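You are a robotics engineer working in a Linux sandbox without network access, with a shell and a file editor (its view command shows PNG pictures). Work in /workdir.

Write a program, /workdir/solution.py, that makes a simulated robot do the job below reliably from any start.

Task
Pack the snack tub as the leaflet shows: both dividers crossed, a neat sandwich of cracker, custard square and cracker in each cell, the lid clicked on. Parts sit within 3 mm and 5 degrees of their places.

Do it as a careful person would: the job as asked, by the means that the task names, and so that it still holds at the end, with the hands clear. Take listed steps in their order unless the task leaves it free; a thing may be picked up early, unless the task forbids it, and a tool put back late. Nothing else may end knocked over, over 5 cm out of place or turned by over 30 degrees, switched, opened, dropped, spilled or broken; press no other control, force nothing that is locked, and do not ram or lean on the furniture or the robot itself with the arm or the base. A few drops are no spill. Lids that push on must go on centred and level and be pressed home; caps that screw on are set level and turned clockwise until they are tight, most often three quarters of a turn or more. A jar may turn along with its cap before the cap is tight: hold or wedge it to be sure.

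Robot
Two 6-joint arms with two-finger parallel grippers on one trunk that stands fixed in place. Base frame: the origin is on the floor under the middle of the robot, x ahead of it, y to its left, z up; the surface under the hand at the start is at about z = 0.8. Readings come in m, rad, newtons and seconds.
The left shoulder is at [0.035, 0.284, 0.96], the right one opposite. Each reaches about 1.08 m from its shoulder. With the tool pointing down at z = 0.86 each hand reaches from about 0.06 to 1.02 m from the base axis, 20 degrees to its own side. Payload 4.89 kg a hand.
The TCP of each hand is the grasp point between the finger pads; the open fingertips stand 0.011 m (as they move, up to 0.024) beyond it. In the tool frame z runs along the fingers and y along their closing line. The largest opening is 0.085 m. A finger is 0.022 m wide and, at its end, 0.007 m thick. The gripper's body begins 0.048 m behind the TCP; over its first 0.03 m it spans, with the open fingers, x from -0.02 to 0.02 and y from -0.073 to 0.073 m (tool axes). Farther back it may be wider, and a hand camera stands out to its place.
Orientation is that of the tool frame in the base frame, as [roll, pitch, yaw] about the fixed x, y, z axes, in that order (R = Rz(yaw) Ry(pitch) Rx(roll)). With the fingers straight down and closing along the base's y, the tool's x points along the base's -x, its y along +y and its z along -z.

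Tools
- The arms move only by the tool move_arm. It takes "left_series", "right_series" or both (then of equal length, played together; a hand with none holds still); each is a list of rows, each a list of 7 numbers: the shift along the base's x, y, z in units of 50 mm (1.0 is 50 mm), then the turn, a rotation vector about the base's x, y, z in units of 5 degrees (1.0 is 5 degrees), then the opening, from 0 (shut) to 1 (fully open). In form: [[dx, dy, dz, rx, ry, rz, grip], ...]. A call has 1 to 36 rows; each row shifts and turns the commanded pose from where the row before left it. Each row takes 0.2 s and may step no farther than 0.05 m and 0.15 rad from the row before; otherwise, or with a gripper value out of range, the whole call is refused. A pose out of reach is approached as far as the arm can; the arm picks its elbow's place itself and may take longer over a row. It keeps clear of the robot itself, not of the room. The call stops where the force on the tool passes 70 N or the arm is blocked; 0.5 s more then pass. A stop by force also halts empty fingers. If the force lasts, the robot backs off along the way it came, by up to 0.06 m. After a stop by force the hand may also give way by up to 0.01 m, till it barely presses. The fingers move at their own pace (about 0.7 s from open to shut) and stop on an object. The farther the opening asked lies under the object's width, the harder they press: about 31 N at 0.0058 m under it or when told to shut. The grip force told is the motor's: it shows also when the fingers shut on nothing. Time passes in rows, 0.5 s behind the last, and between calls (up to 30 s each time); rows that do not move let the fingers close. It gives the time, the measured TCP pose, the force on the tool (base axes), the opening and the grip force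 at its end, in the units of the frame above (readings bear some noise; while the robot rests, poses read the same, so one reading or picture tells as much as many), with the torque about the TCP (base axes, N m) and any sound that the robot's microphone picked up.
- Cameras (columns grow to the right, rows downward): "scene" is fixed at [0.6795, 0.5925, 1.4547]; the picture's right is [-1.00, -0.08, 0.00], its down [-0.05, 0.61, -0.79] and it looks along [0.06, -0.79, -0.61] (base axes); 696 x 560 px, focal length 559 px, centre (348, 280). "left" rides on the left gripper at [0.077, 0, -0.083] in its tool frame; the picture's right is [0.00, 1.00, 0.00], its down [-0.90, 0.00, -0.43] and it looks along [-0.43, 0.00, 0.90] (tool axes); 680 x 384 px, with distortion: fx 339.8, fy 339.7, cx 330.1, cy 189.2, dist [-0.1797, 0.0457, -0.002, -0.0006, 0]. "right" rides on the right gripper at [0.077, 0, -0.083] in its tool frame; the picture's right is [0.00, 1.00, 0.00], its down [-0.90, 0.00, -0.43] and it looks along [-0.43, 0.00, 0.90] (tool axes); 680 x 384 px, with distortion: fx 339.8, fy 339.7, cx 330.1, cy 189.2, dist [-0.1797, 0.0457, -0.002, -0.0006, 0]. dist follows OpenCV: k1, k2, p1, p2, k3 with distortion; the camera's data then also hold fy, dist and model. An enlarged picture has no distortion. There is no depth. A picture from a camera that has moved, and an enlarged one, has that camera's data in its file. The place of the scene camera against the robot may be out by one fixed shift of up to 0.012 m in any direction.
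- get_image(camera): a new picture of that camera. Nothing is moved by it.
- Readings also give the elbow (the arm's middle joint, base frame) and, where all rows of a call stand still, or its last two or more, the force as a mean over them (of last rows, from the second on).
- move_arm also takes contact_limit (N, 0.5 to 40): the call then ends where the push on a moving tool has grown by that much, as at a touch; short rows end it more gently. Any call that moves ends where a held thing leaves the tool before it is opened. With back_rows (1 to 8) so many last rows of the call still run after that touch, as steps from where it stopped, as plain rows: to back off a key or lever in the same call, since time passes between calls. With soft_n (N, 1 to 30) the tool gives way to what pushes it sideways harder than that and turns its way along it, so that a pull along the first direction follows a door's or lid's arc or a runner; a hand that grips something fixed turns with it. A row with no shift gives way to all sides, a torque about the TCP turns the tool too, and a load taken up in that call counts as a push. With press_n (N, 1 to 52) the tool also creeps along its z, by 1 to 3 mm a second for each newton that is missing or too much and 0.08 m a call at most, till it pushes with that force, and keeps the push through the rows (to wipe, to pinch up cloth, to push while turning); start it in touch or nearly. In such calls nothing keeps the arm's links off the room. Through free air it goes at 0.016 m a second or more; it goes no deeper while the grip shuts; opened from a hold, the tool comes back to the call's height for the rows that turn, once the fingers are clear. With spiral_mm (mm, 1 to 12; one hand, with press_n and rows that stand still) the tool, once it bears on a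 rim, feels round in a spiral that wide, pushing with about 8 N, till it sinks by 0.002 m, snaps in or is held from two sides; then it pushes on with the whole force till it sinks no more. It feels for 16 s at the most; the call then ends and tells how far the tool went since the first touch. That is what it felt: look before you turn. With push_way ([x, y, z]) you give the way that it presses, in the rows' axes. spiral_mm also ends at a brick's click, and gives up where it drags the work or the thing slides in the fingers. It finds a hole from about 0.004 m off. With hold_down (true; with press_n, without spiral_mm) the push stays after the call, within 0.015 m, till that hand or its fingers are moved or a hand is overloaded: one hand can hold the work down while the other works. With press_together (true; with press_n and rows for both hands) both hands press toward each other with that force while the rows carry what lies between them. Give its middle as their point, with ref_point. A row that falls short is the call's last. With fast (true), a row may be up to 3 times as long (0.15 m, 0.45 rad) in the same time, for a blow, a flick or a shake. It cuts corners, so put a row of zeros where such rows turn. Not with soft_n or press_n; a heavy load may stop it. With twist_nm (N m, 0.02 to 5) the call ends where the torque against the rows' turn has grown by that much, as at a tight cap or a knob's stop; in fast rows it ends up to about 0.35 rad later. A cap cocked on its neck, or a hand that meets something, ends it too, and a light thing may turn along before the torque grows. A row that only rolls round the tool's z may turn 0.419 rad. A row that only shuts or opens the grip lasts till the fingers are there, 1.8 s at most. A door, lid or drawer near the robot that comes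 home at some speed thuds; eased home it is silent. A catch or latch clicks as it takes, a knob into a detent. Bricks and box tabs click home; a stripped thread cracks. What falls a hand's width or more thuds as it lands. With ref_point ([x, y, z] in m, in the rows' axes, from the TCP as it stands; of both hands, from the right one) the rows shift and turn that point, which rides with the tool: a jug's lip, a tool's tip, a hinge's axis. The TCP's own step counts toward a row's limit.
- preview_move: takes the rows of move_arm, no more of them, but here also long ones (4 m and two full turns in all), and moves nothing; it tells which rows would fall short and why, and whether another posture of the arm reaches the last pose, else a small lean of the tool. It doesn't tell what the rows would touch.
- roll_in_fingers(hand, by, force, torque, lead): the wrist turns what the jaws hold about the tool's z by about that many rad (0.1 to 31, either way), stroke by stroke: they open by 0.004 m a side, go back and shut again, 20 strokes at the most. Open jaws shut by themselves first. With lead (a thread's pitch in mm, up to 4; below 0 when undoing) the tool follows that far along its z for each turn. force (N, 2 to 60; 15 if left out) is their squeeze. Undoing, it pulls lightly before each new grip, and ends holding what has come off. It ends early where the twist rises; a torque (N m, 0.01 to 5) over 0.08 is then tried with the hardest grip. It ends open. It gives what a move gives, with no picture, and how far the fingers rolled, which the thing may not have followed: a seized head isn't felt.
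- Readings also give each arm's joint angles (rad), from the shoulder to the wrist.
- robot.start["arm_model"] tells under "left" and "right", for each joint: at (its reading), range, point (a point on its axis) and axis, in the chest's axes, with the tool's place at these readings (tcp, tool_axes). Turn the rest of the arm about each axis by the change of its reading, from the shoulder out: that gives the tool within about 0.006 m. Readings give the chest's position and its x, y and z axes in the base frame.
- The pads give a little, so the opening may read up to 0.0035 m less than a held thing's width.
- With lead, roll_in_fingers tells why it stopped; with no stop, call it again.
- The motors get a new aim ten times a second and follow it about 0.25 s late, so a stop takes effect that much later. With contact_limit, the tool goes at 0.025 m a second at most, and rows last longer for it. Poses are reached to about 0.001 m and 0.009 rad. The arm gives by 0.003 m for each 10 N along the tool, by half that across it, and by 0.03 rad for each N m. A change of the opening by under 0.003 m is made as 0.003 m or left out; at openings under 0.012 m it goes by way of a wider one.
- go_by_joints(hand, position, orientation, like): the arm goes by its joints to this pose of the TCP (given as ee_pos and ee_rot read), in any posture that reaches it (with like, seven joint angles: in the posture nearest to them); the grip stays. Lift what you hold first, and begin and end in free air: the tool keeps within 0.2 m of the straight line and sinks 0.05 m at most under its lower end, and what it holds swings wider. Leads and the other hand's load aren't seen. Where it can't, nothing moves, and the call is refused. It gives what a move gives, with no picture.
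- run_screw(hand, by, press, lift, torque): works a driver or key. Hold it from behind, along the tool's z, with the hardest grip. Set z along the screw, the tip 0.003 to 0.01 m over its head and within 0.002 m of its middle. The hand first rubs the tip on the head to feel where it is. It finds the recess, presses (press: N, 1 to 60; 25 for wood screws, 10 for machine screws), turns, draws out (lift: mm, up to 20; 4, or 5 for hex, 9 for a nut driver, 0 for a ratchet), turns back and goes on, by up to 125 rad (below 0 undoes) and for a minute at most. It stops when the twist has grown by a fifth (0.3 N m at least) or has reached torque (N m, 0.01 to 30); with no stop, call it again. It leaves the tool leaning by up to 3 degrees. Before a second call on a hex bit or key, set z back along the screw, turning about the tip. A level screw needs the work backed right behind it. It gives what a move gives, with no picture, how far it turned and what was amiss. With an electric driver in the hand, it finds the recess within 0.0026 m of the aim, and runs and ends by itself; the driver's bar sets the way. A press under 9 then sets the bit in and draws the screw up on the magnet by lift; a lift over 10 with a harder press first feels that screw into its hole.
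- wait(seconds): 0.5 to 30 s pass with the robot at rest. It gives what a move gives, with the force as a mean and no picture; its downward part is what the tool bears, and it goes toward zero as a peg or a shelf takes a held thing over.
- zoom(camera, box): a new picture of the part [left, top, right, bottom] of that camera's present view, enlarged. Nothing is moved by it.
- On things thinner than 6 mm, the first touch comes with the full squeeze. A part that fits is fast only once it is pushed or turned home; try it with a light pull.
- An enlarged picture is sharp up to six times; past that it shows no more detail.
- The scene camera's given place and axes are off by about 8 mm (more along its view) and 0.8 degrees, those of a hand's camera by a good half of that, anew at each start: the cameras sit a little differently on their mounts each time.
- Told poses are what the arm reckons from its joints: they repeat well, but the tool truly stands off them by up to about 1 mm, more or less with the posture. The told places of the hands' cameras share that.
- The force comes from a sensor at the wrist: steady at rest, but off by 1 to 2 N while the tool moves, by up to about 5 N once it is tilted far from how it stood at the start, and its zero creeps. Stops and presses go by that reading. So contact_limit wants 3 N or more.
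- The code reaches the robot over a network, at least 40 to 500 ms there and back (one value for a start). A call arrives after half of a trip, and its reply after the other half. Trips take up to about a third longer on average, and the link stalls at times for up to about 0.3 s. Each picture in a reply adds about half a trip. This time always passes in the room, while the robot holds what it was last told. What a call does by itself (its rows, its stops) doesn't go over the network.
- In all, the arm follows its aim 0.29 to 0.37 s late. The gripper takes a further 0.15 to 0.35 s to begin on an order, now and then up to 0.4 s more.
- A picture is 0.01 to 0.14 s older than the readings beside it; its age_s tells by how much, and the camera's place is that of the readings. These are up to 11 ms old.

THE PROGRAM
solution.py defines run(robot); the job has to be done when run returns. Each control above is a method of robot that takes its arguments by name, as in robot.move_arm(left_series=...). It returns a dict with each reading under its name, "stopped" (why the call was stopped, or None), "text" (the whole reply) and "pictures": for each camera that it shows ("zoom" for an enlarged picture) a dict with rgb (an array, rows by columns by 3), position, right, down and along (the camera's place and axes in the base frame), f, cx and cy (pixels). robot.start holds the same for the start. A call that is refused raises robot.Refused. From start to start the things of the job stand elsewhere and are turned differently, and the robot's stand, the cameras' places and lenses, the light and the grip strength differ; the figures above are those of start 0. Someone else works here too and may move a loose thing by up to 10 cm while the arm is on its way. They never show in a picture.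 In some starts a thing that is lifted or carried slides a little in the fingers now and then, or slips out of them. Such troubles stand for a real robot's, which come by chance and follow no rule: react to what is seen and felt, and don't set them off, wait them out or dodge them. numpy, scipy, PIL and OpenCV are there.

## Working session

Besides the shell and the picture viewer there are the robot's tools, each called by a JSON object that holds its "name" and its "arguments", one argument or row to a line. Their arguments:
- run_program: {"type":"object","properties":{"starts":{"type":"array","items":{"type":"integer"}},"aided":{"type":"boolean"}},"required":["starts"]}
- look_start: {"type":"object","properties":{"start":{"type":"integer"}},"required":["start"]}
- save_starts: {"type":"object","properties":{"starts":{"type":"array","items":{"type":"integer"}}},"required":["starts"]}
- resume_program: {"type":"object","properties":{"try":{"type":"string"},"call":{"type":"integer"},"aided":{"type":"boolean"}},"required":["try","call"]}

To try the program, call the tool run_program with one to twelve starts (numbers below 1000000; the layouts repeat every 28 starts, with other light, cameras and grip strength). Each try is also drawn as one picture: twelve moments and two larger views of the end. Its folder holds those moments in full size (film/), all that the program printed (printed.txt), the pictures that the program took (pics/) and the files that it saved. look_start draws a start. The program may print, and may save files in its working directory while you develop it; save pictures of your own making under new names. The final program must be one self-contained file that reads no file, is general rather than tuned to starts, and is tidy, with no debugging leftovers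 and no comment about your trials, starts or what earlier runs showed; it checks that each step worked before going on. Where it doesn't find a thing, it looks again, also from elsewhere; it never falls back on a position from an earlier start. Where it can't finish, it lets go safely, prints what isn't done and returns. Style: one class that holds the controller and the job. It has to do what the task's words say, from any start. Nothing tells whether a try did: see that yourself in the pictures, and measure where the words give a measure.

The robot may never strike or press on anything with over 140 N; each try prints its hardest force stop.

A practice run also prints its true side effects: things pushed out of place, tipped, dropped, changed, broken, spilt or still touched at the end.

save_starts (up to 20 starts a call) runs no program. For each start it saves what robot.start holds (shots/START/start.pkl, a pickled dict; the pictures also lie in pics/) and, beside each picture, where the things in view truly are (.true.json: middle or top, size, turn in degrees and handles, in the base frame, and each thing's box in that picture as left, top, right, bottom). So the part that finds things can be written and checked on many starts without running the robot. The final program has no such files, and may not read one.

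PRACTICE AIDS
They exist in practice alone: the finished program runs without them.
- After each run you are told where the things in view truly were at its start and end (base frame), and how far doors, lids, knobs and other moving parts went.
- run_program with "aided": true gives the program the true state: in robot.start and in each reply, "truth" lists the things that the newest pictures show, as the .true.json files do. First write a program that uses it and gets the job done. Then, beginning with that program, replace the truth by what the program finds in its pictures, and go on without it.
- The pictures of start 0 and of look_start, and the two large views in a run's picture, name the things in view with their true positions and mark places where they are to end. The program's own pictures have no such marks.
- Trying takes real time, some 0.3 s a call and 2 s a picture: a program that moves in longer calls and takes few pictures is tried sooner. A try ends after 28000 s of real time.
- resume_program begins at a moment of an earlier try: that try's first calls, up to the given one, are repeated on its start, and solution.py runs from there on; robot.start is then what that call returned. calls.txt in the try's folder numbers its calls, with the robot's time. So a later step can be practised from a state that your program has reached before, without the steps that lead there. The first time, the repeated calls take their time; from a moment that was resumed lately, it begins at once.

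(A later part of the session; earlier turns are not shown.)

View /workdir/view/scenes0.png

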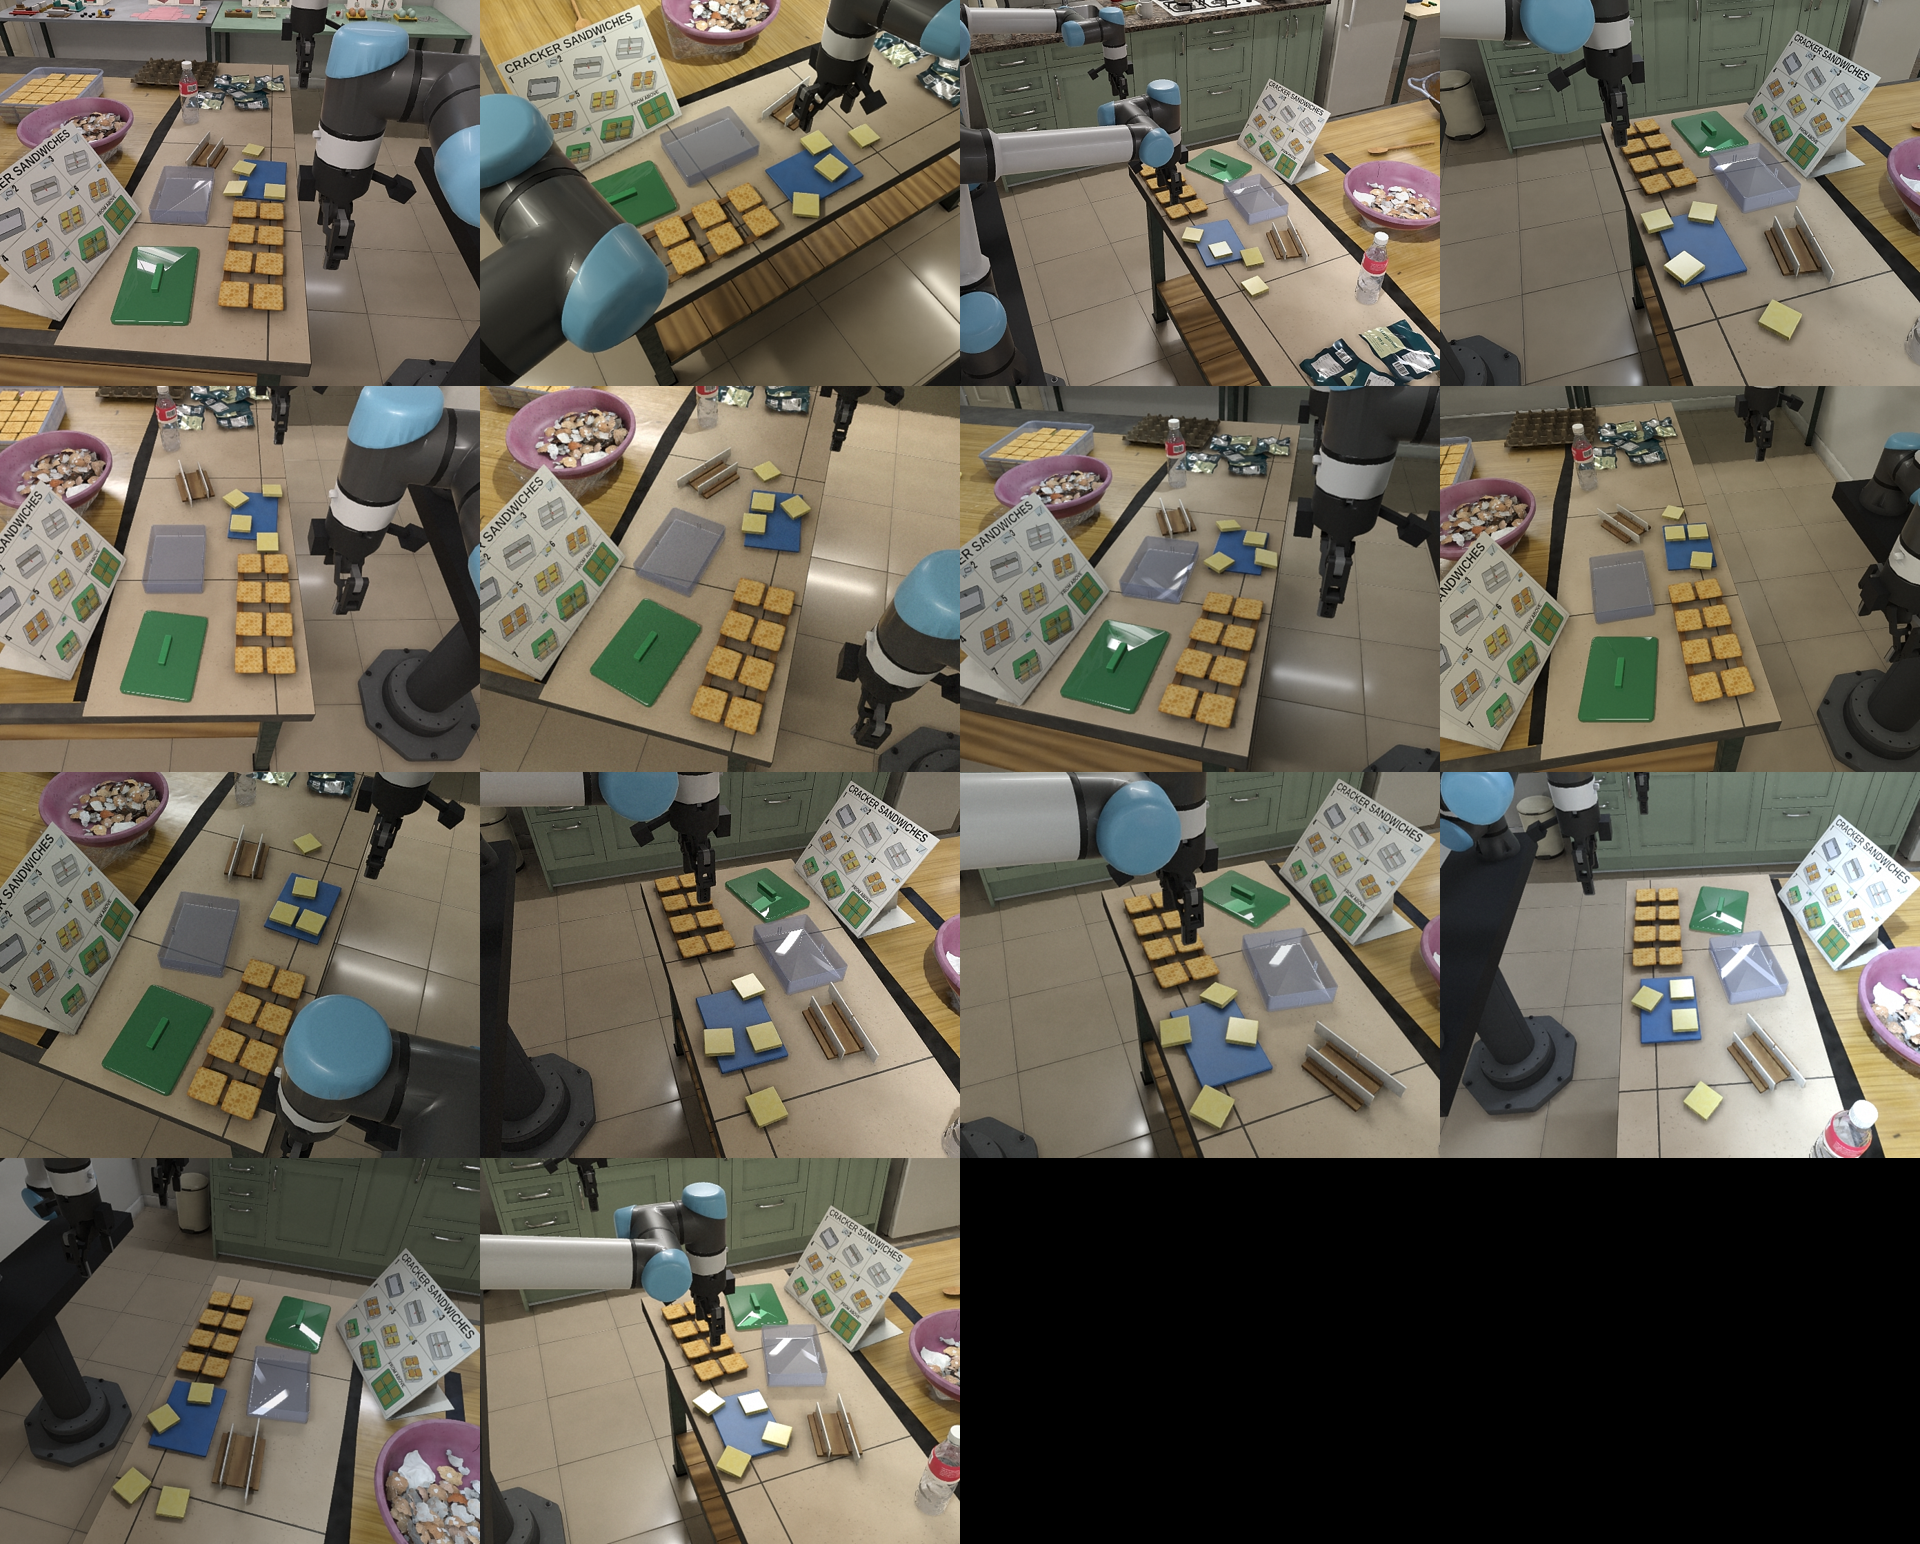

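```bash
cd /workdir; cat > tools/explore_base.py <<'E'
import numpy as np, pickle
from scipy.spatial.transform import Rotation as Rot
def down(yaw_deg):
    return Rot.from_euler('z',yaw_deg,degrees=True)*Rot.from_matrix(np.diag([-1.,1,-1]))
class H:
    def __init__(s,robot):
        s.r=robot; s.last=robot.start; s.g={'left':1.,'right':1.}
    def pose(s,h):
        return np.array(s.last[h+'_ee_pos']),Rot.from_euler('xyz',s.last[h+'_ee_rot'])
    def rows(s,h,p,R=None,g=None,step=0.045,n=None):
        p0,R0=s.pose(h)
        if R is None: R=R0
        if g is not None: s.g[h]=g
        d=np.array(p)-p0; w=(R*R0.inv()).as_rotvec()
        n=n or int(max(1,np.ceil(np.linalg.norm(d)/step),np.ceil(np.linalg.norm(w)/0.14)))
        return [[*(d/n/0.05),*(np.degrees(w)/n/5),s.g[h]]]*n
    def go(s,h,p,R=None,g=None,step=0.045,n=None,**k):
        rows=s.rows(h,p,R,g,step,n)
        s.last=s.r.move_arm(**{h+'_series':[list(map(float,r)) for r in rows]},**k)
        return s.last
E
cat tools/explore_base.py > solution.py; cat >> solution.py <<'E'
def run(robot):
    h=H(robot)
    print([a for a in dir(robot) if not a.startswith('_')])
    print(robot.start.get('truth'))
    z=robot.zoom(camera='scene',box=[20,0,320,260]); print(z['text'], z.keys())
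    r=h.go('right',[0.80,-0.005,1.0],down(0)); print(r['text'], r.keys(), r['pictures'].keys())
    r=robot.get_image(camera='right'); print(r['text'], r.keys())
    z=robot.zoom(camera='right',box=[200,100,480,300]); print(z['text'],{k:v for k,v in z['pictures']['zoom'].items() if k!='rgb'},z['pictures']['zoom']['rgb'].shape)
    r=h.go('right',[0.83,-0.005,0.92],down(0))
    r=robot.get_image(camera='right')
    r=h.go('right',[0.83,-0.27,0.92],down(0))
    r=robot.get_image(camera='right')
    r=h.go('right',[0.75,-0.27,0.89],down(0))
    r=robot.get_image(camera='right')
    r=h.go('right',[0.64,-0.22,0.92],down(0))
    r=robot.get_image(camera='right')
    r=h.go('right',[0.6,-0.3,1.1],down(0))
    r=h.go('left',[0.80,0.238,0.92],down(0))
    r=robot.get_image(camera='left')
    r=h.go('left',[0.62,0.138,0.90],down(0))
    r=robot.get_image(camera='left')
    r=h.go('left',[0.85,0.1,1.1],Rot.from_euler('y',-25,degrees=True)*down(0))
    r=robot.get_image(camera='left')
    z=robot.zoom(camera='left',box=[170,60,510,330])
    r=h.go('left',[0.5,0.4,1.1],down(0))
    z=robot.zoom(camera='scene',box=[250,140,420,280])
    z=robot.zoom(camera='scene',box=[395,90,520,200])
    z=robot.zoom(camera='scene',box=[140,220,300,340])
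E
```

```text
(no output)
```

{"name": "run_program", "arguments": {
  "starts": [1],
  "aided": true
}}

```text
start 1: the program ran to its end; ended at 24 s after 24 calls; force stops 0; side effects: none; picture: runs/004_start1/film.png
truly, at the start (base frame, m): snack tub middle [0.826, -0.005, 0.823], turned -91.0 degrees; long divider middle [0.862, -0.26, 0.823], turned -76.0 degrees; short divider middle [0.808, -0.273, 0.823], turned -76.0 degrees; plain cracker middle [0.601, 0.276, 0.817], turned -91.0 degrees; plain cracker middle [0.671, 0.273, 0.817], turned -91.0 degrees; custard square middle [0.665, -0.358, 0.805], turned -91.0 degrees; plain cracker middle [0.597, 0.186, 0.817], turned -93.0 degrees; plain cracker middle [0.667, 0.183, 0.817], turned -95.0 degrees; custard square middle [0.704, -0.236, 0.813], turned -90.0 degrees; plain cracker middle [0.594, 0.096, 0.817], turned -93.0 degrees; plain cracker middle [0.664, 0.093, 0.817], turned -95.0 degrees; custard square middle [0.573, -0.104, 0.813], turned -38.0 degrees; plain cracker middle [0.59, 0.006, 0.817], turned -90.0 degrees; plain cracker middle [0.66, 0.003, 0.817], turned -92.0 degrees; custard square middle [0.625, -0.218, 0.813], turned -79.0 degrees; snack tub lid middle [0.801, 0.238, 0.814], turned -94.0 degrees
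truly, at the end (base frame, m): snack tub middle [0.826, -0.005, 0.823], turned -91.0 degrees; long divider middle [0.862, -0.26, 0.823], turned -76.0 degrees; short divider middle [0.808, -0.273, 0.823], turned -76.0 degrees; plain cracker middle [0.601, 0.276, 0.817], turned -91.0 degrees; plain cracker middle [0.671, 0.273, 0.817], turned -91.0 degrees; custard square middle [0.665, -0.358, 0.805], turned -91.0 degrees; plain cracker middle [0.597, 0.186, 0.817], turned -93.0 degrees; plain cracker middle [0.667, 0.183, 0.817], turned -95.0 degrees; custard square middle [0.704, -0.236, 0.813], turned -90.0 degrees; plain cracker middle [0.594, 0.096, 0.817], turned -93.0 degrees; plain cracker middle [0.664, 0.093, 0.817], turned -95.0 degrees; custard square middle [0.573, -0.104, 0.813], turned -38.0 degrees; plain cracker middle [0.59, 0.006, 0.817], turned -90.0 degrees; plain cracker middle [0.66, 0.003, 0.817], turned -92.0 degrees; custard square middle [0.625, -0.218, 0.813], turned -79.0 degrees; snack tub lid middle [0.801, 0.238, 0.814], turned -94.0 degrees
, {'name': 'custard square', 'centre': [0.573, -0.104, 0.813], 'size': [0.057, 0.057, 0.011], 'yaw': -38.0, 'tilt': 0, 'foot_top_z': [0.808, 0.819]}, {'name': 'plain cracker', 'centre': [0.59, 0.006, 0.817], 'size': [0.061, 0.061, 0.006], 'yaw': -90.0, 'tilt': 0, 'foot_top_z': [0.814, 0.819]}, {'name': 'plain cracker', 'centre': [0.66, 0.003, 0.817], 'size': [0.061, 0.061, 0.006], 'yaw': -92.0, 'tilt': 0, 'foot_top_z': [0.814, 0.819]}, {'name': 'custard square', 'centre': [0.625, -0.218, 0.813], 'size': [0.057, 0.057, 0.011], 'yaw': -79.0, 'tilt': 0, 'foot_top_z': [0.808, 0.819]}, {'name': 'snack tub lid', 'centre': [0.801, 0.238, 0.814], 'size': [0.205, 0.155, 0.028], 'yaw': -94.0, 'tilt': 0, 'foot_top_z':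 [0.8, 0.828]}]
2.15 times; it has an f, cx and cy of its own dict_keys(['stopped', 'text', '2.15 times; it has an f, cx and cy of its own', 'truth', 'pictures'])
time_s: 2.2
left_ee_pos: [0.4775, 0.3684, 1.1279]
left_ee_rot: [-3.142, 0.0, -3.141]
left_wrist_force: [-0.1, -0.3, 0.4]
left_torque: [0.04, -0.03, 0.0]
left_gripper_width: 0.0853
left_gripper_force: 0.1
left_joint angles: [-0.201, -0.222, 0.0, 1.805, 1.583, 1.571, -0.201]
left_elbow: [-0.03, 0.395, 1.375]
right_ee_pos: [0.8, -0.0044, 1.0006]
right_ee_rot: [-3.138, -0.002, -3.141]
right_wrist_force: [-0.9, -0.5, 0.0]
right_torque: [0.07, -0.12, 0.0]
right_gripper_width: 0.0853
right_gripper_force: 0.1
right_joint angles: [0.354, 0.963, 0.0, 0.504, 1.464, 1.573, 0.354]
right_elbow: [0.3849, -0.293, 1.203]
right joints allow a turn about the tool's z of: [2.618, -3.316]
chest position: [-0.0, 0.0001, 0.9599]
chest axes: [[1.0, 0.0001, 0.0], [-0.0001, 1.0, 0.0], [0.0, 0.0, 1.0]] dict_keys(['stopped', 'text', 'time_s', 'left_ee_pos', 'left_ee_rot', 'left_wrist_force', 'left_torque', 'left_gripper_width', 'left_gripper_force', 'left_joint angles', 'left_elbow', 'right_ee_pos', 'right_ee_rot', 'right_wrist_force', 'right_torque', 'right_gripper_width', 'right_gripper_force', 'right_joint angles', 'right_elbow', "right joints allow a turn about the tool's z of", 'chest position', 'chest axes', 'truth', 'pictures']) dict_keys([])
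taken dict_keys(['stopped', 'text', 'taken', 'truth', 'pictures'])
1.82 times; it has an f, cx and cy of its own {'position': array([ 0.7229, -0.005 ,  1.0835]), 'right': array([-3.e-04,  1.e+00, -0.e+00]), 'down': array([9.034e-01, 3.000e-04, 4.288e-01]), 'along': array([ 4.288e-01,  1.000e-04, -9.034e-01]), 'f': 618.7, 'cx': 319.2, 'cy': 170.1, 'age_s': 0.035} (385, 680, 3)
```

```bash
cd /workdir; ls -R runs/004_start1; cat runs/004_start1/calls.txt | cut -c1-200
```

```text
runs/004_start1:
calls.txt
film
film.png
pics
printed.txt
solution.py

runs/004_start1/film:
00_0s.png
01_0s.png
02_7s.png
03_7s.png
04_7s.png
05_13s.png
06_13s.png
07_20s.png
08_20s.png
09_20s.png
10_24s.png
11_24s.png

runs/004_start1/pics:
000_left.json
000_left.png
000_right.json
000_right.png
000_scene.json
000_scene.png
001_zoom.json
001_zoom.png
003_right.json
003_right.png
004_zoom.json
004_zoom.png
006_right.json
006_right.png
009_right.json
009_right.png
011_right.json
011_right.png
013_right.json
013_right.png
017_left.json
017_left.png
019_left.json
019_left.png
022_left.json
022_left.png
023_zoom.json
023_zoom.png
025_zoom.json
025_zoom.png
026_zoom.json
026_zoom.png
027_zoom.json
027_zoom.png
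1 0.1 s zoom
2 2.2 s move_arm
3 2.3 s get_image
4 2.5 s zoom
5 3.8 s move_arm
6 4.0 s get_image
7 7.0 s move_arm
8 7.1 s get_image
9 9.3 s move_arm
10 9.4 s get_image
11 10.9 s move_arm
12 11.1 s get_image
13 12.9 s move_arm
14 15.7 s move_arm
15 15.9 s get_image
16 17.8 s move_arm
17 17.9 s get_image
18 20.2 s move_arm
19 20.3 s get_image
20 20.5 s zoom
21 23.6 s move_arm
22 23.7 s zoom
23 23.9 s zoom
24 24.1 s zoom
```

View /workdir/runs/004_start1/film.png

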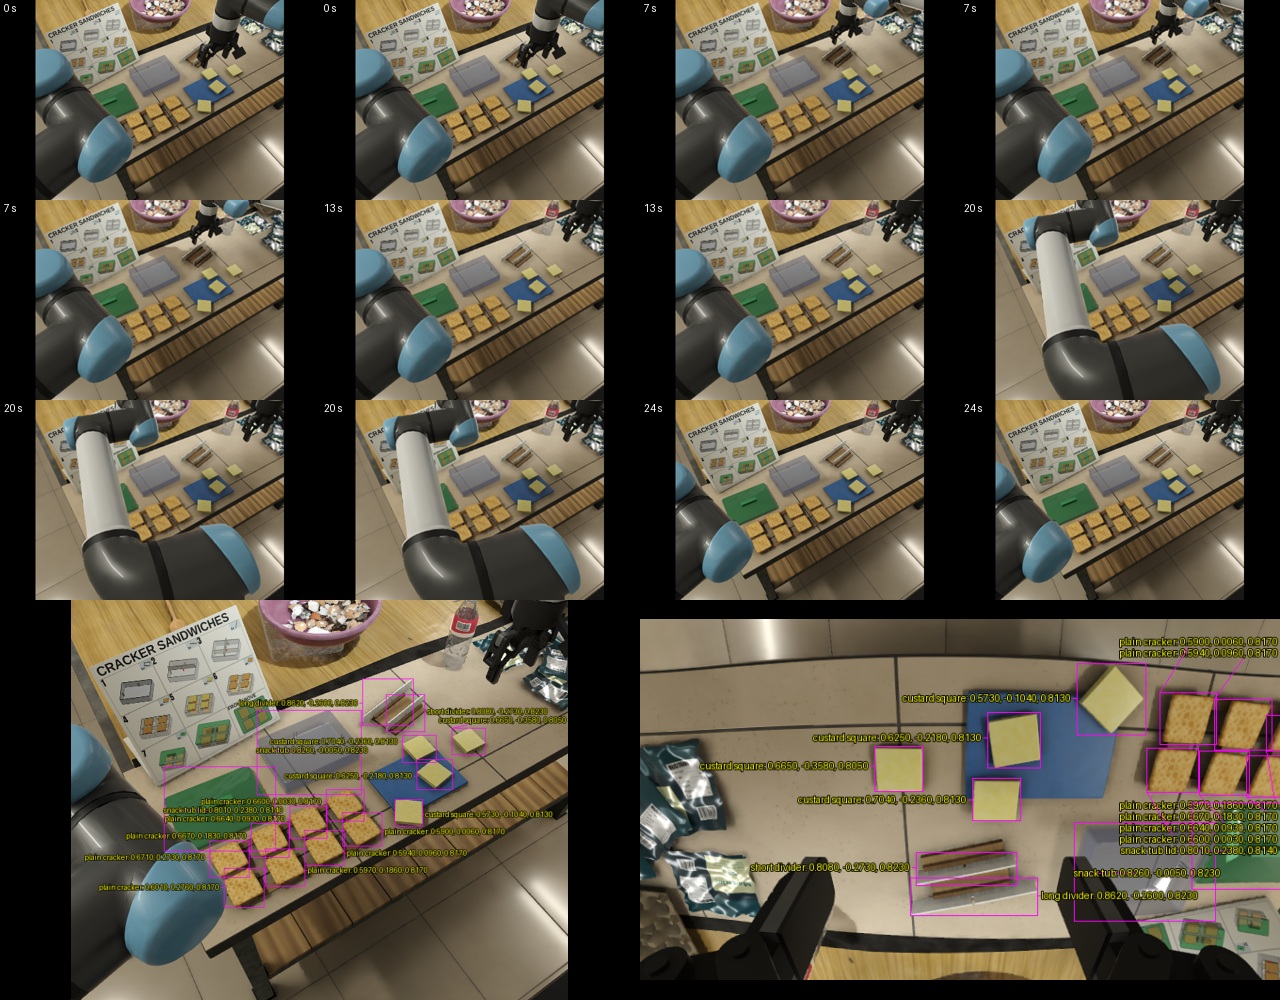

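```bash
cd /workdir; cat > tools/mont.py <<'E'
import sys
from PIL import Image, ImageDraw
def mont(out,files,cols=2,scale=1.0):
    ims=[Image.open(f).convert('RGB') for f in files]
    ims=[i.resize((int(i.width*scale),int(i.height*scale)),Image.LANCZOS) for i in ims]
    w=max(i.width for i in ims);h=max(i.height for i in ims)
    W=Image.new('RGB',(w*cols,h*((len(ims)+cols-1)//cols)))
    for k,i in enumerate(ims):
        ImageDraw.Draw(i).text((3,3),files[k].split('/')[-1],fill=(255,255,0))
        W.paste(i,((k%cols)*w,(k//cols)*h))
    W.save(out)
if __name__=='__main__': mont(sys.argv[1],sys.argv[4:],int(sys.argv[2]),float(sys.argv[3]))
E
P=runs/004_start1/pics; python3 tools/mont.py view/a.png 2 1 $P/003_right.png $P/004_zoom.png $P/006_right.png $P/009_right.png $P/011_right.png $P/013_right.png $P/017_left.png $P/019_left.png;  python3 tools/mont.py view/b.png 2 1.3 $P/001_zoom.png $P/025_zoom.png $P/026_zoom.png $P/027_zoom.png
```

```text
(no output)
```

View /workdir/view/a.png

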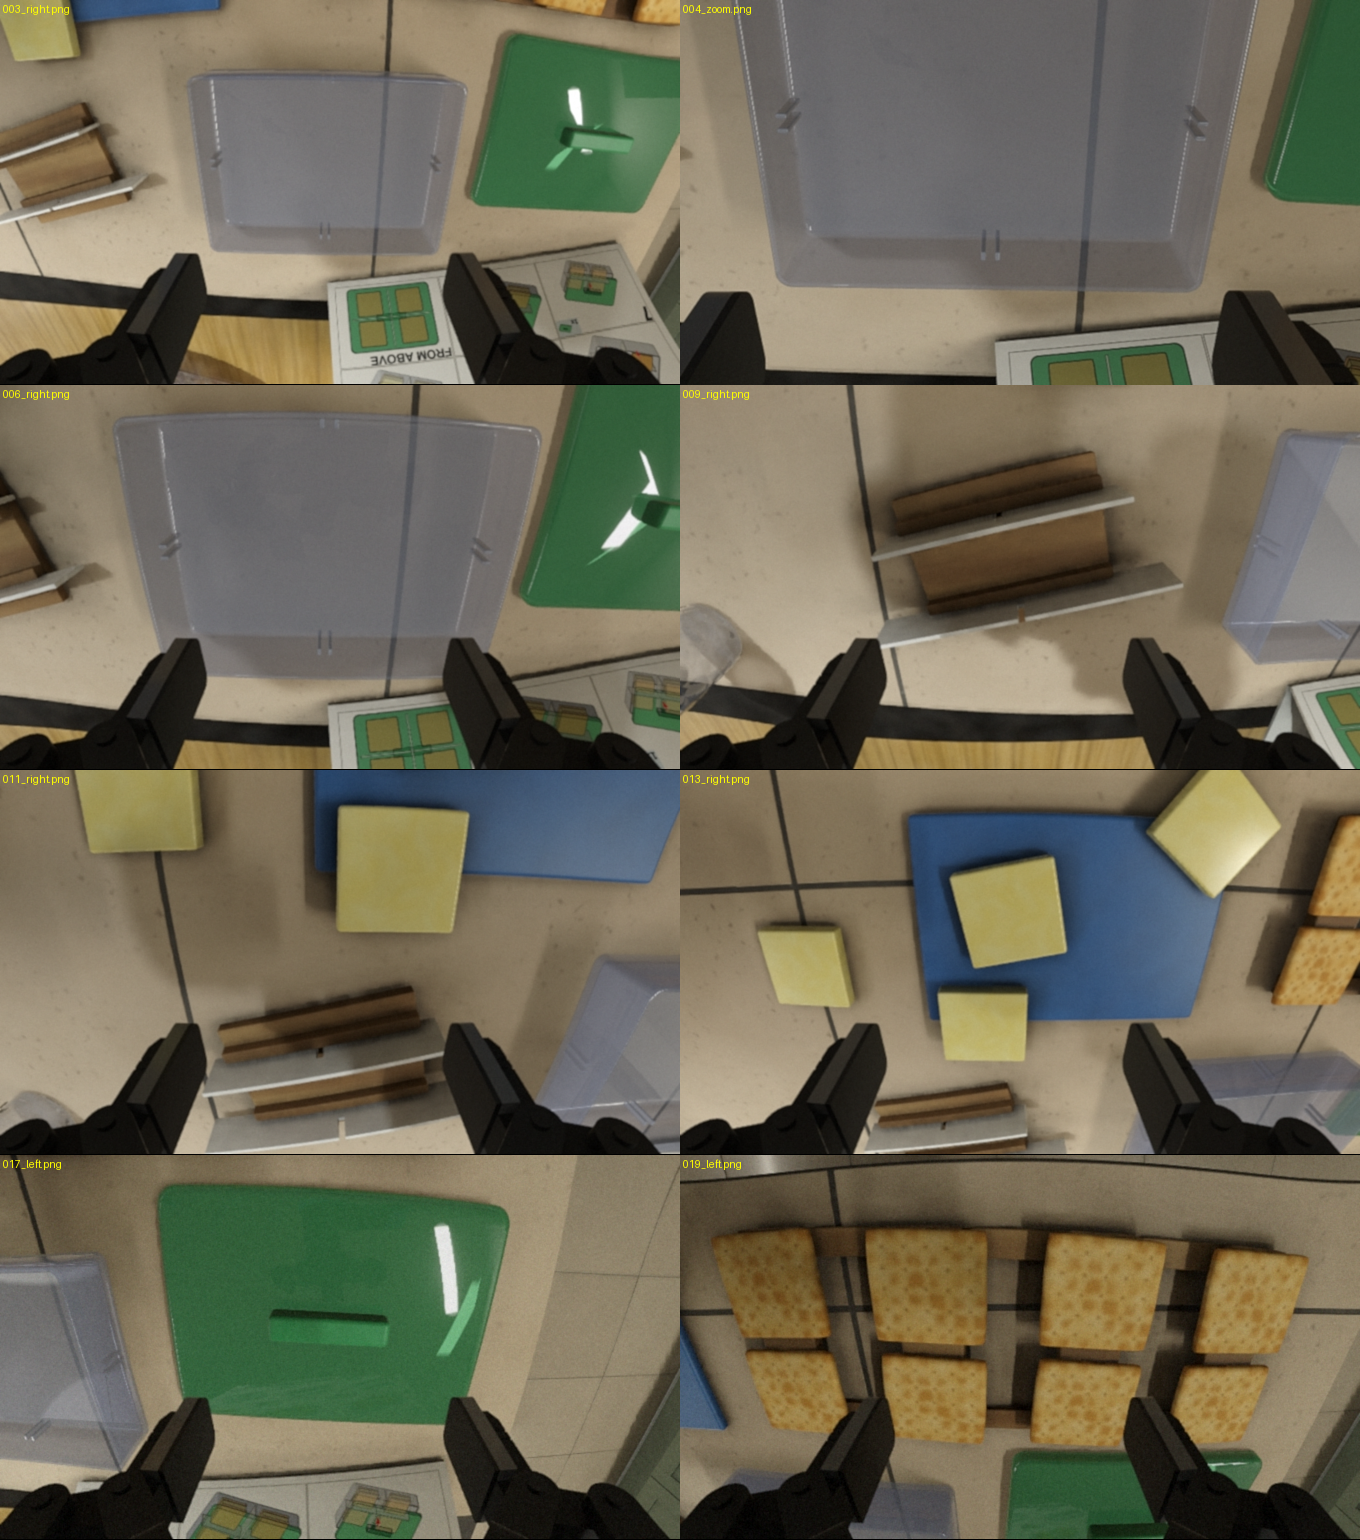

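View /workdir/view/b.png

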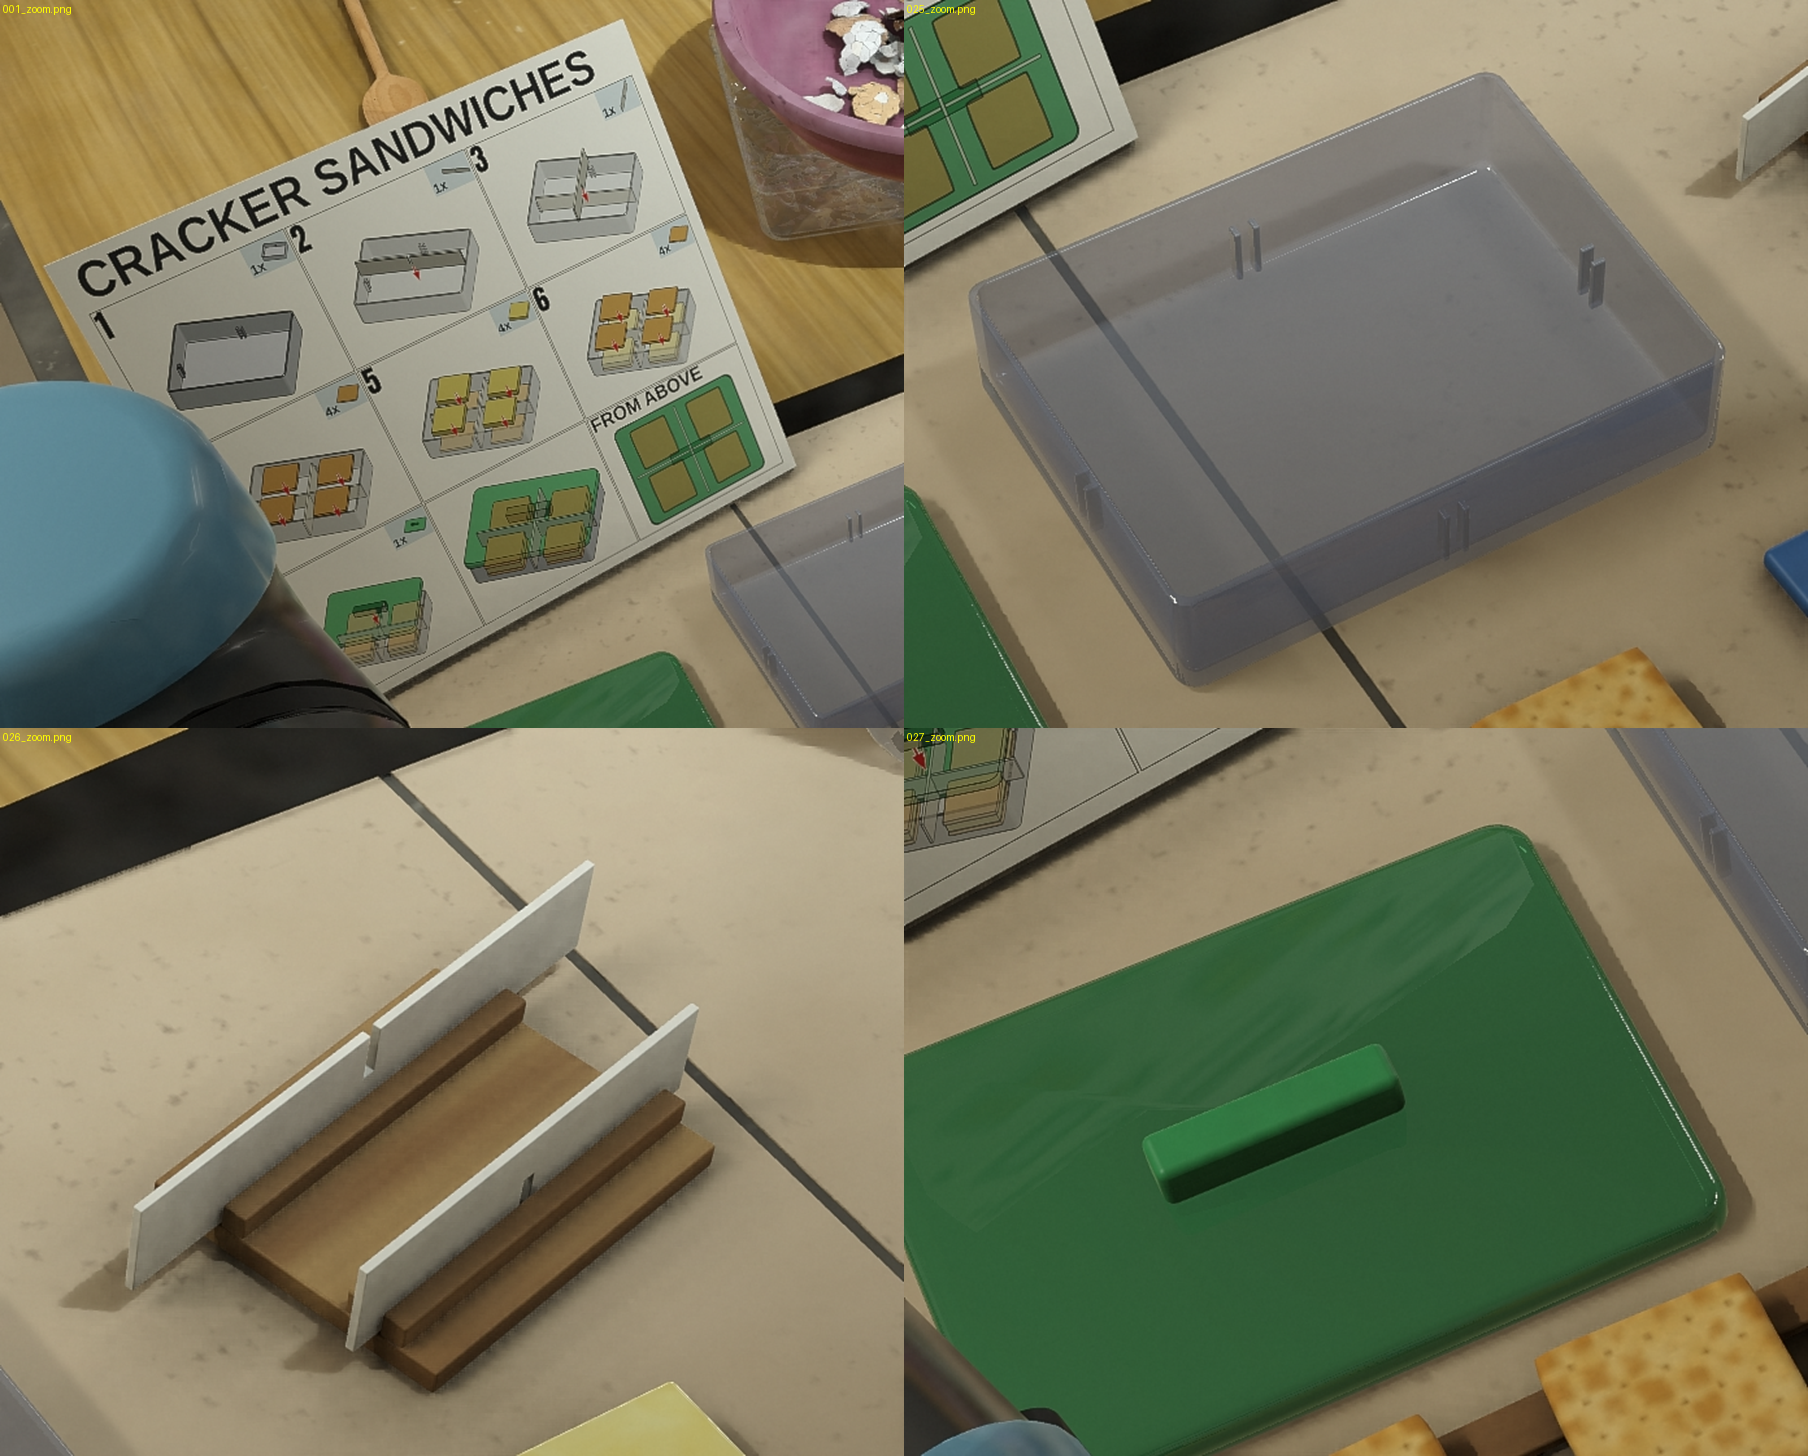

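```bash
cd /workdir; cat tools/explore_base.py > solution.py; cat >> solution.py <<'E'
def proj(p,P):
    d=np.array(P)-p['position']; x=d@p['right']/(d@p['along']); y=d@p['down']/(d@p['along'])
    if 'dist' in p:
        k=p['dist']; r2=x*x+y*y; f=1+k[0]*r2+k[1]*r2*r2; x*=f;y*=f
    return p['cx']+p['f']*x,p['cy']+p['f']*y
def zoom_at(robot,cam,P,w):
    p=robot.get_image(camera=cam)['pictures'][cam]
    u,v=proj(p,P); H_,W_=p['rgb'].shape[:2]; hh=w*H_/W_
    u=np.clip(u,w/2,W_-w/2); v=np.clip(v,hh/2,H_-hh/2)
    z=robot.zoom(camera=cam,box=[int(u-w/2),int(v-hh/2),int(u+w/2),int(v+hh/2)])
    print(z['text'],{k:v for k,v in z['pictures']['zoom'].items() if k in('f','cx','cy')})
def run(robot):
    import os; print(os.getcwd())
    h=H(robot)
    h.go('right',[0.55,-0.4,1.1],down(0))
    # leaflet
    r=h.go('left',[0.86,0.05,1.0],Rot.from_euler('y',-30,degrees=True)*down(0)); robot.wait(seconds=0.5)
    zoom_at(robot,'left',[0.985,0.035,0.84],200)
    h.go('left',[0.5,0.4,1.1],down(0))
    h.go('right',[0.80,-0.005,0.95],down(0))
    r=h.go('right',[0.85,-0.005,0.88],down(0)); robot.wait(seconds=0.5)
    zoom_at(robot,'right',[0.755,-0.004,0.82],120)
    zoom_at(robot,'right',[0.826,-0.1,0.82],120)
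    zoom_at(robot,'right',[0.826,0.09,0.82],120)
    r=h.go('right',[0.826,-0.03,0.88],down(90)); robot.wait(seconds=0.5)
    zoom_at(robot,'right',[0.826,-0.1,0.82],120)
    r=h.go('right',[0.826,-0.03,0.88],down(-90),n=30); robot.wait(seconds=0.5)
    print(r['text'])
    zoom_at(robot,'right',[0.826,0.09,0.82],120)
    r=h.go('right',[0.826,-0.04,0.87],down(-90)); robot.wait(seconds=0.5)
    zoom_at(robot,'right',[0.826,-0.1,0.815],120)
    r=h.go('right',[0.7,-0.1,1.0],down(0))
    # finger shape seen by the other hand
    r=h.go('right',[0.6,-0.08,1.0],down(90))
    Rl=Rot.from_euler('x',-64.5,degrees=True)*down(-90)
    r=h.go('left',[0.6,0.15,1.0],Rl); print(r['text'])
    for g in (1,0.8,0.7,0.3,0.0):
        r=h.go('right',[0.6,-0.08,1.0],down(0),g=g); r=robot.wait(seconds=1); print(g,r['right_gripper_width'],r['right_gripper_force'],r['right_ee_pos'],r['right_ee_rot'])
        robot.get_image(camera='right')
        r=h.go('right',[0.6,-0.08,1.0],down(90),g=g); r=robot.wait(seconds=0.5); print(r['right_ee_pos'],r['right_ee_rot'])
        zoom_at(robot,'left',[0.6,-0.08,1.02],340)
E
```

```text
(no output)
```

{"name": "run_program", "arguments": {
  "starts": [1]
}}

```text
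start 1: the program ran to its end; ended at 92 s after 65 calls; force stops 0; side effects: none; picture: runs/005_start1/film.png
truly, at the start (base frame, m): snack tub middle [0.826, -0.005, 0.823], turned -91.0 degrees; long divider middle [0.862, -0.26, 0.823], turned -76.0 degrees; short divider middle [0.808, -0.273, 0.823], turned -76.0 degrees; plain cracker middle [0.601, 0.276, 0.817], turned -91.0 degrees; plain cracker middle [0.671, 0.273, 0.817], turned -91.0 degrees; custard square middle [0.665, -0.358, 0.805], turned -91.0 degrees; plain cracker middle [0.597, 0.186, 0.817], turned -93.0 degrees; plain cracker middle [0.667, 0.183, 0.817], turned -95.0 degrees; custard square middle [0.704, -0.236, 0.813], turned -90.0 degrees; plain cracker middle [0.594, 0.096, 0.817], turned -93.0 degrees; plain cracker middle [0.664, 0.093, 0.817], turned -95.0 degrees; custard square middle [0.573, -0.104, 0.813], turned -38.0 degrees; plain cracker middle [0.59, 0.006, 0.817], turned -90.0 degrees; plain cracker middle [0.66, 0.003, 0.817], turned -92.0 degrees; custard square middle [0.625, -0.218, 0.813], turned -79.0 degrees; snack tub lid middle [0.801, 0.238, 0.814], turned -94.0 degrees
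truly, at the end (base frame, m): snack tub middle [0.826, -0.005, 0.823], turned -91.0 degrees; long divider middle [0.862, -0.26, 0.823], turned -76.0 degrees; short divider middle [0.808, -0.273, 0.823], turned -76.0 degrees; plain cracker middle [0.601, 0.276, 0.817], turned -91.0 degrees; plain cracker middle [0.671, 0.273, 0.817], turned -91.0 degrees; custard square middle [0.665, -0.358, 0.805], turned -91.0 degrees; plain cracker middle [0.597, 0.186, 0.817], turned -93.0 degrees; plain cracker middle [0.667, 0.183, 0.817], turned -95.0 degrees; custard square middle [0.704, -0.236, 0.813], turned -90.0 degrees; plain cracker middle [0.594, 0.096, 0.817], turned -93.0 degrees; plain cracker middle [0.664, 0.093, 0.817], turned -95.0 degrees; custard square middle [0.573, -0.104, 0.813], turned -38.0 degrees; plain cracker middle [0.59, 0.006, 0.817], turned -90.0 degrees; plain cracker middle [0.66, 0.003, 0.817], turned -92.0 degrees; custard square middle [0.625, -0.218, 0.813], turned -79.0 degrees; snack tub lid middle [0.801, 0.238, 0.814], turned -94.0 degrees
, -0.169, 0.0, 1.836, 1.674, 1.571, -0.262]
left_elbow: [-0.0069, 0.3941, 1.379]
right_ee_pos: [0.8262, -0.0305, 0.8803]
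right_ee_rot: [3.141, 0.002, 1.571]
right_wrist_force: [0.2, 0.0, 0.2]
right_torque: [-0.01, 0.04, 0.0]
right_gripper_width: 0.0853
right_gripper_force: 0.2
right_joint angles: [0.314, 1.018, 0.0, 0.709, 1.726, 1.573, 1.885]
right_elbow: [0.4021, -0.3012, 1.1829]
right joints allow a turn about the tool's z of: [1.047, -4.887]
chest position: [-0.0001, 0.0, 0.9599]
chest axes: [[1.0, 0.0, 0.0], [0.0, 1.0, 0.0], [0.0, 0.0, 1.0]]
5.04 times; it has an f, cx and cy of its own {'f': 1713.6, 'cx': 334.5, 'cy': 1014.6}
5.19 times; it has an f, cx and cy of its own {'f': 1764.9, 'cx': 340.1, 'cy': -435.8}
time_s: 42.6
left_ee_pos: [0.6001, 0.15, 1.0011]
left_ee_rot: [3.138, 1.124, 1.564]
left_wrist_force: [3.3, 0.1, -1.6]
left_torque: [-0.27, 0.19, -0.48]
left_gripper_width: 0.0853
left_gripper_force: 0.1
left_joint angles: [-0.154, 0.276, 0.0, 1.93, 1.892, 0.473, -1.922]
left_elbow: [0.1749, 0.4311, 1.369]
right_ee_pos: [0.6004, -0.0796, 0.9994]
right_ee_rot: [-3.137, 0.002, -1.569]
right_wrist_force: [0.3, 0.7, -0.1]
right_torque: [-0.08, 0.04, 0.0]
right_gripper_width: 0.0853
right_gripper_force: 0.2
right_joint angles: [0.351, 0.358, 0.0, 1.517, 1.88, 1.571, -1.222]
right_elbow: [0.197, -0.3619, 1.3581]
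left joints allow a turn about the tool's z of: [1.047, -4.887]
chest position: [-0.0, 0.0, 0.9599]
chest axes: [[1.0, -0.0001, -0.0001], [0.0001, 1.0, 0.0], [0.0001, 0.0, 1.0]]
1 0.0853 0.1 [0.6007, -0.0795, 1.0009] [-3.14, 0.004, -3.138]
[0.5997, -0.0797, 0.9994] [-3.141, -0.002, -1.58]
1.83 times; it has an f, cx and cy of its own {'f': 622.0, 'cx': 339.7, 'cy': 82.5}
0.8 0.0685 0.0 [0.5993, -0.08, 1.0003] [-3.141, -0.002, -3.136]
[0.6005, -0.0796, 1.0005] [3.141, 0.005, -1.571]
1.83 times; it has an f, cx and cy of its own {'f': 622.0, 'cx': 339.7, 'cy': 82.5}
0.7 0.0592 0.0 [0.5994, -0.0799, 1.0008] [-3.142, -0.002, 3.14]
[0.5993, -0.0798, 0.9998] [3.142, -0.003, -1.567]
1.83 times; it has an f, cx and cy of its own {'f': 622.0, 'cx': 339.7, 'cy': 82.5}
0.3 0.0251 0.0 [0.6002, -0.0801, 0.9997] [-3.137, -0.001, -3.136]
[0.6004, -0.0796, 0.9999] [3.137, 0.002, -1.578]
1.83 times; it has an f, cx and cy of its own {'f': 622.0, 'cx': 339.7, 'cy': 82.5}
0.0 0.0 15.9 [0.6005, -0.0796, 1.0] [3.141, 0.004, 3.14]
[0.6006, -0.0795, 0.9995] [-3.14, -0.005, -1.565]
1.83 times; it has an f, cx and cy of its own {'f': 622.0, 'cx': 339.7, 'cy': 82.5}
```

```bash
cd /workdir; head -3 runs/005_start1/printed.txt; P=runs/005_start1/pics; ls $P/*.png | xargs -n1 basename | tr '\n' ' '; Z=($P/*zoom.png); python3 tools/mont.py view/a.png 2 1 ${Z[@]:0:7} ${Z[7]}; python3 tools/mont.py view/b.png 2 1 ${Z[@]:8:4}
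```

```text
/workdir/runs/005_start1
3.30 times; it has an f, cx and cy of its own {'f': 1121.6, 'cx': 403.1, 'cy': 297.2}
5.04 times; it has an f, cx and cy of its own {'f': 1713.6, 'cx': 328.9, 'cy': 1014.6}
000_left.png 000_right.png 000_scene.png 005_left.png 006_zoom.png 012_right.png 013_zoom.png 014_right.png 015_zoom.png 016_right.png 017_zoom.png 021_right.png 022_zoom.png 026_right.png 027_zoom.png 030_right.png 031_zoom.png 039_right.png 043_left.png 044_zoom.png 048_right.png 051_left.png 052_zoom.png 056_right.png 060_left.png 061_zoom.png 065_right.png 068_left.png 069_zoom.png 073_right.png 077_left.png 078_zoom.png 
```

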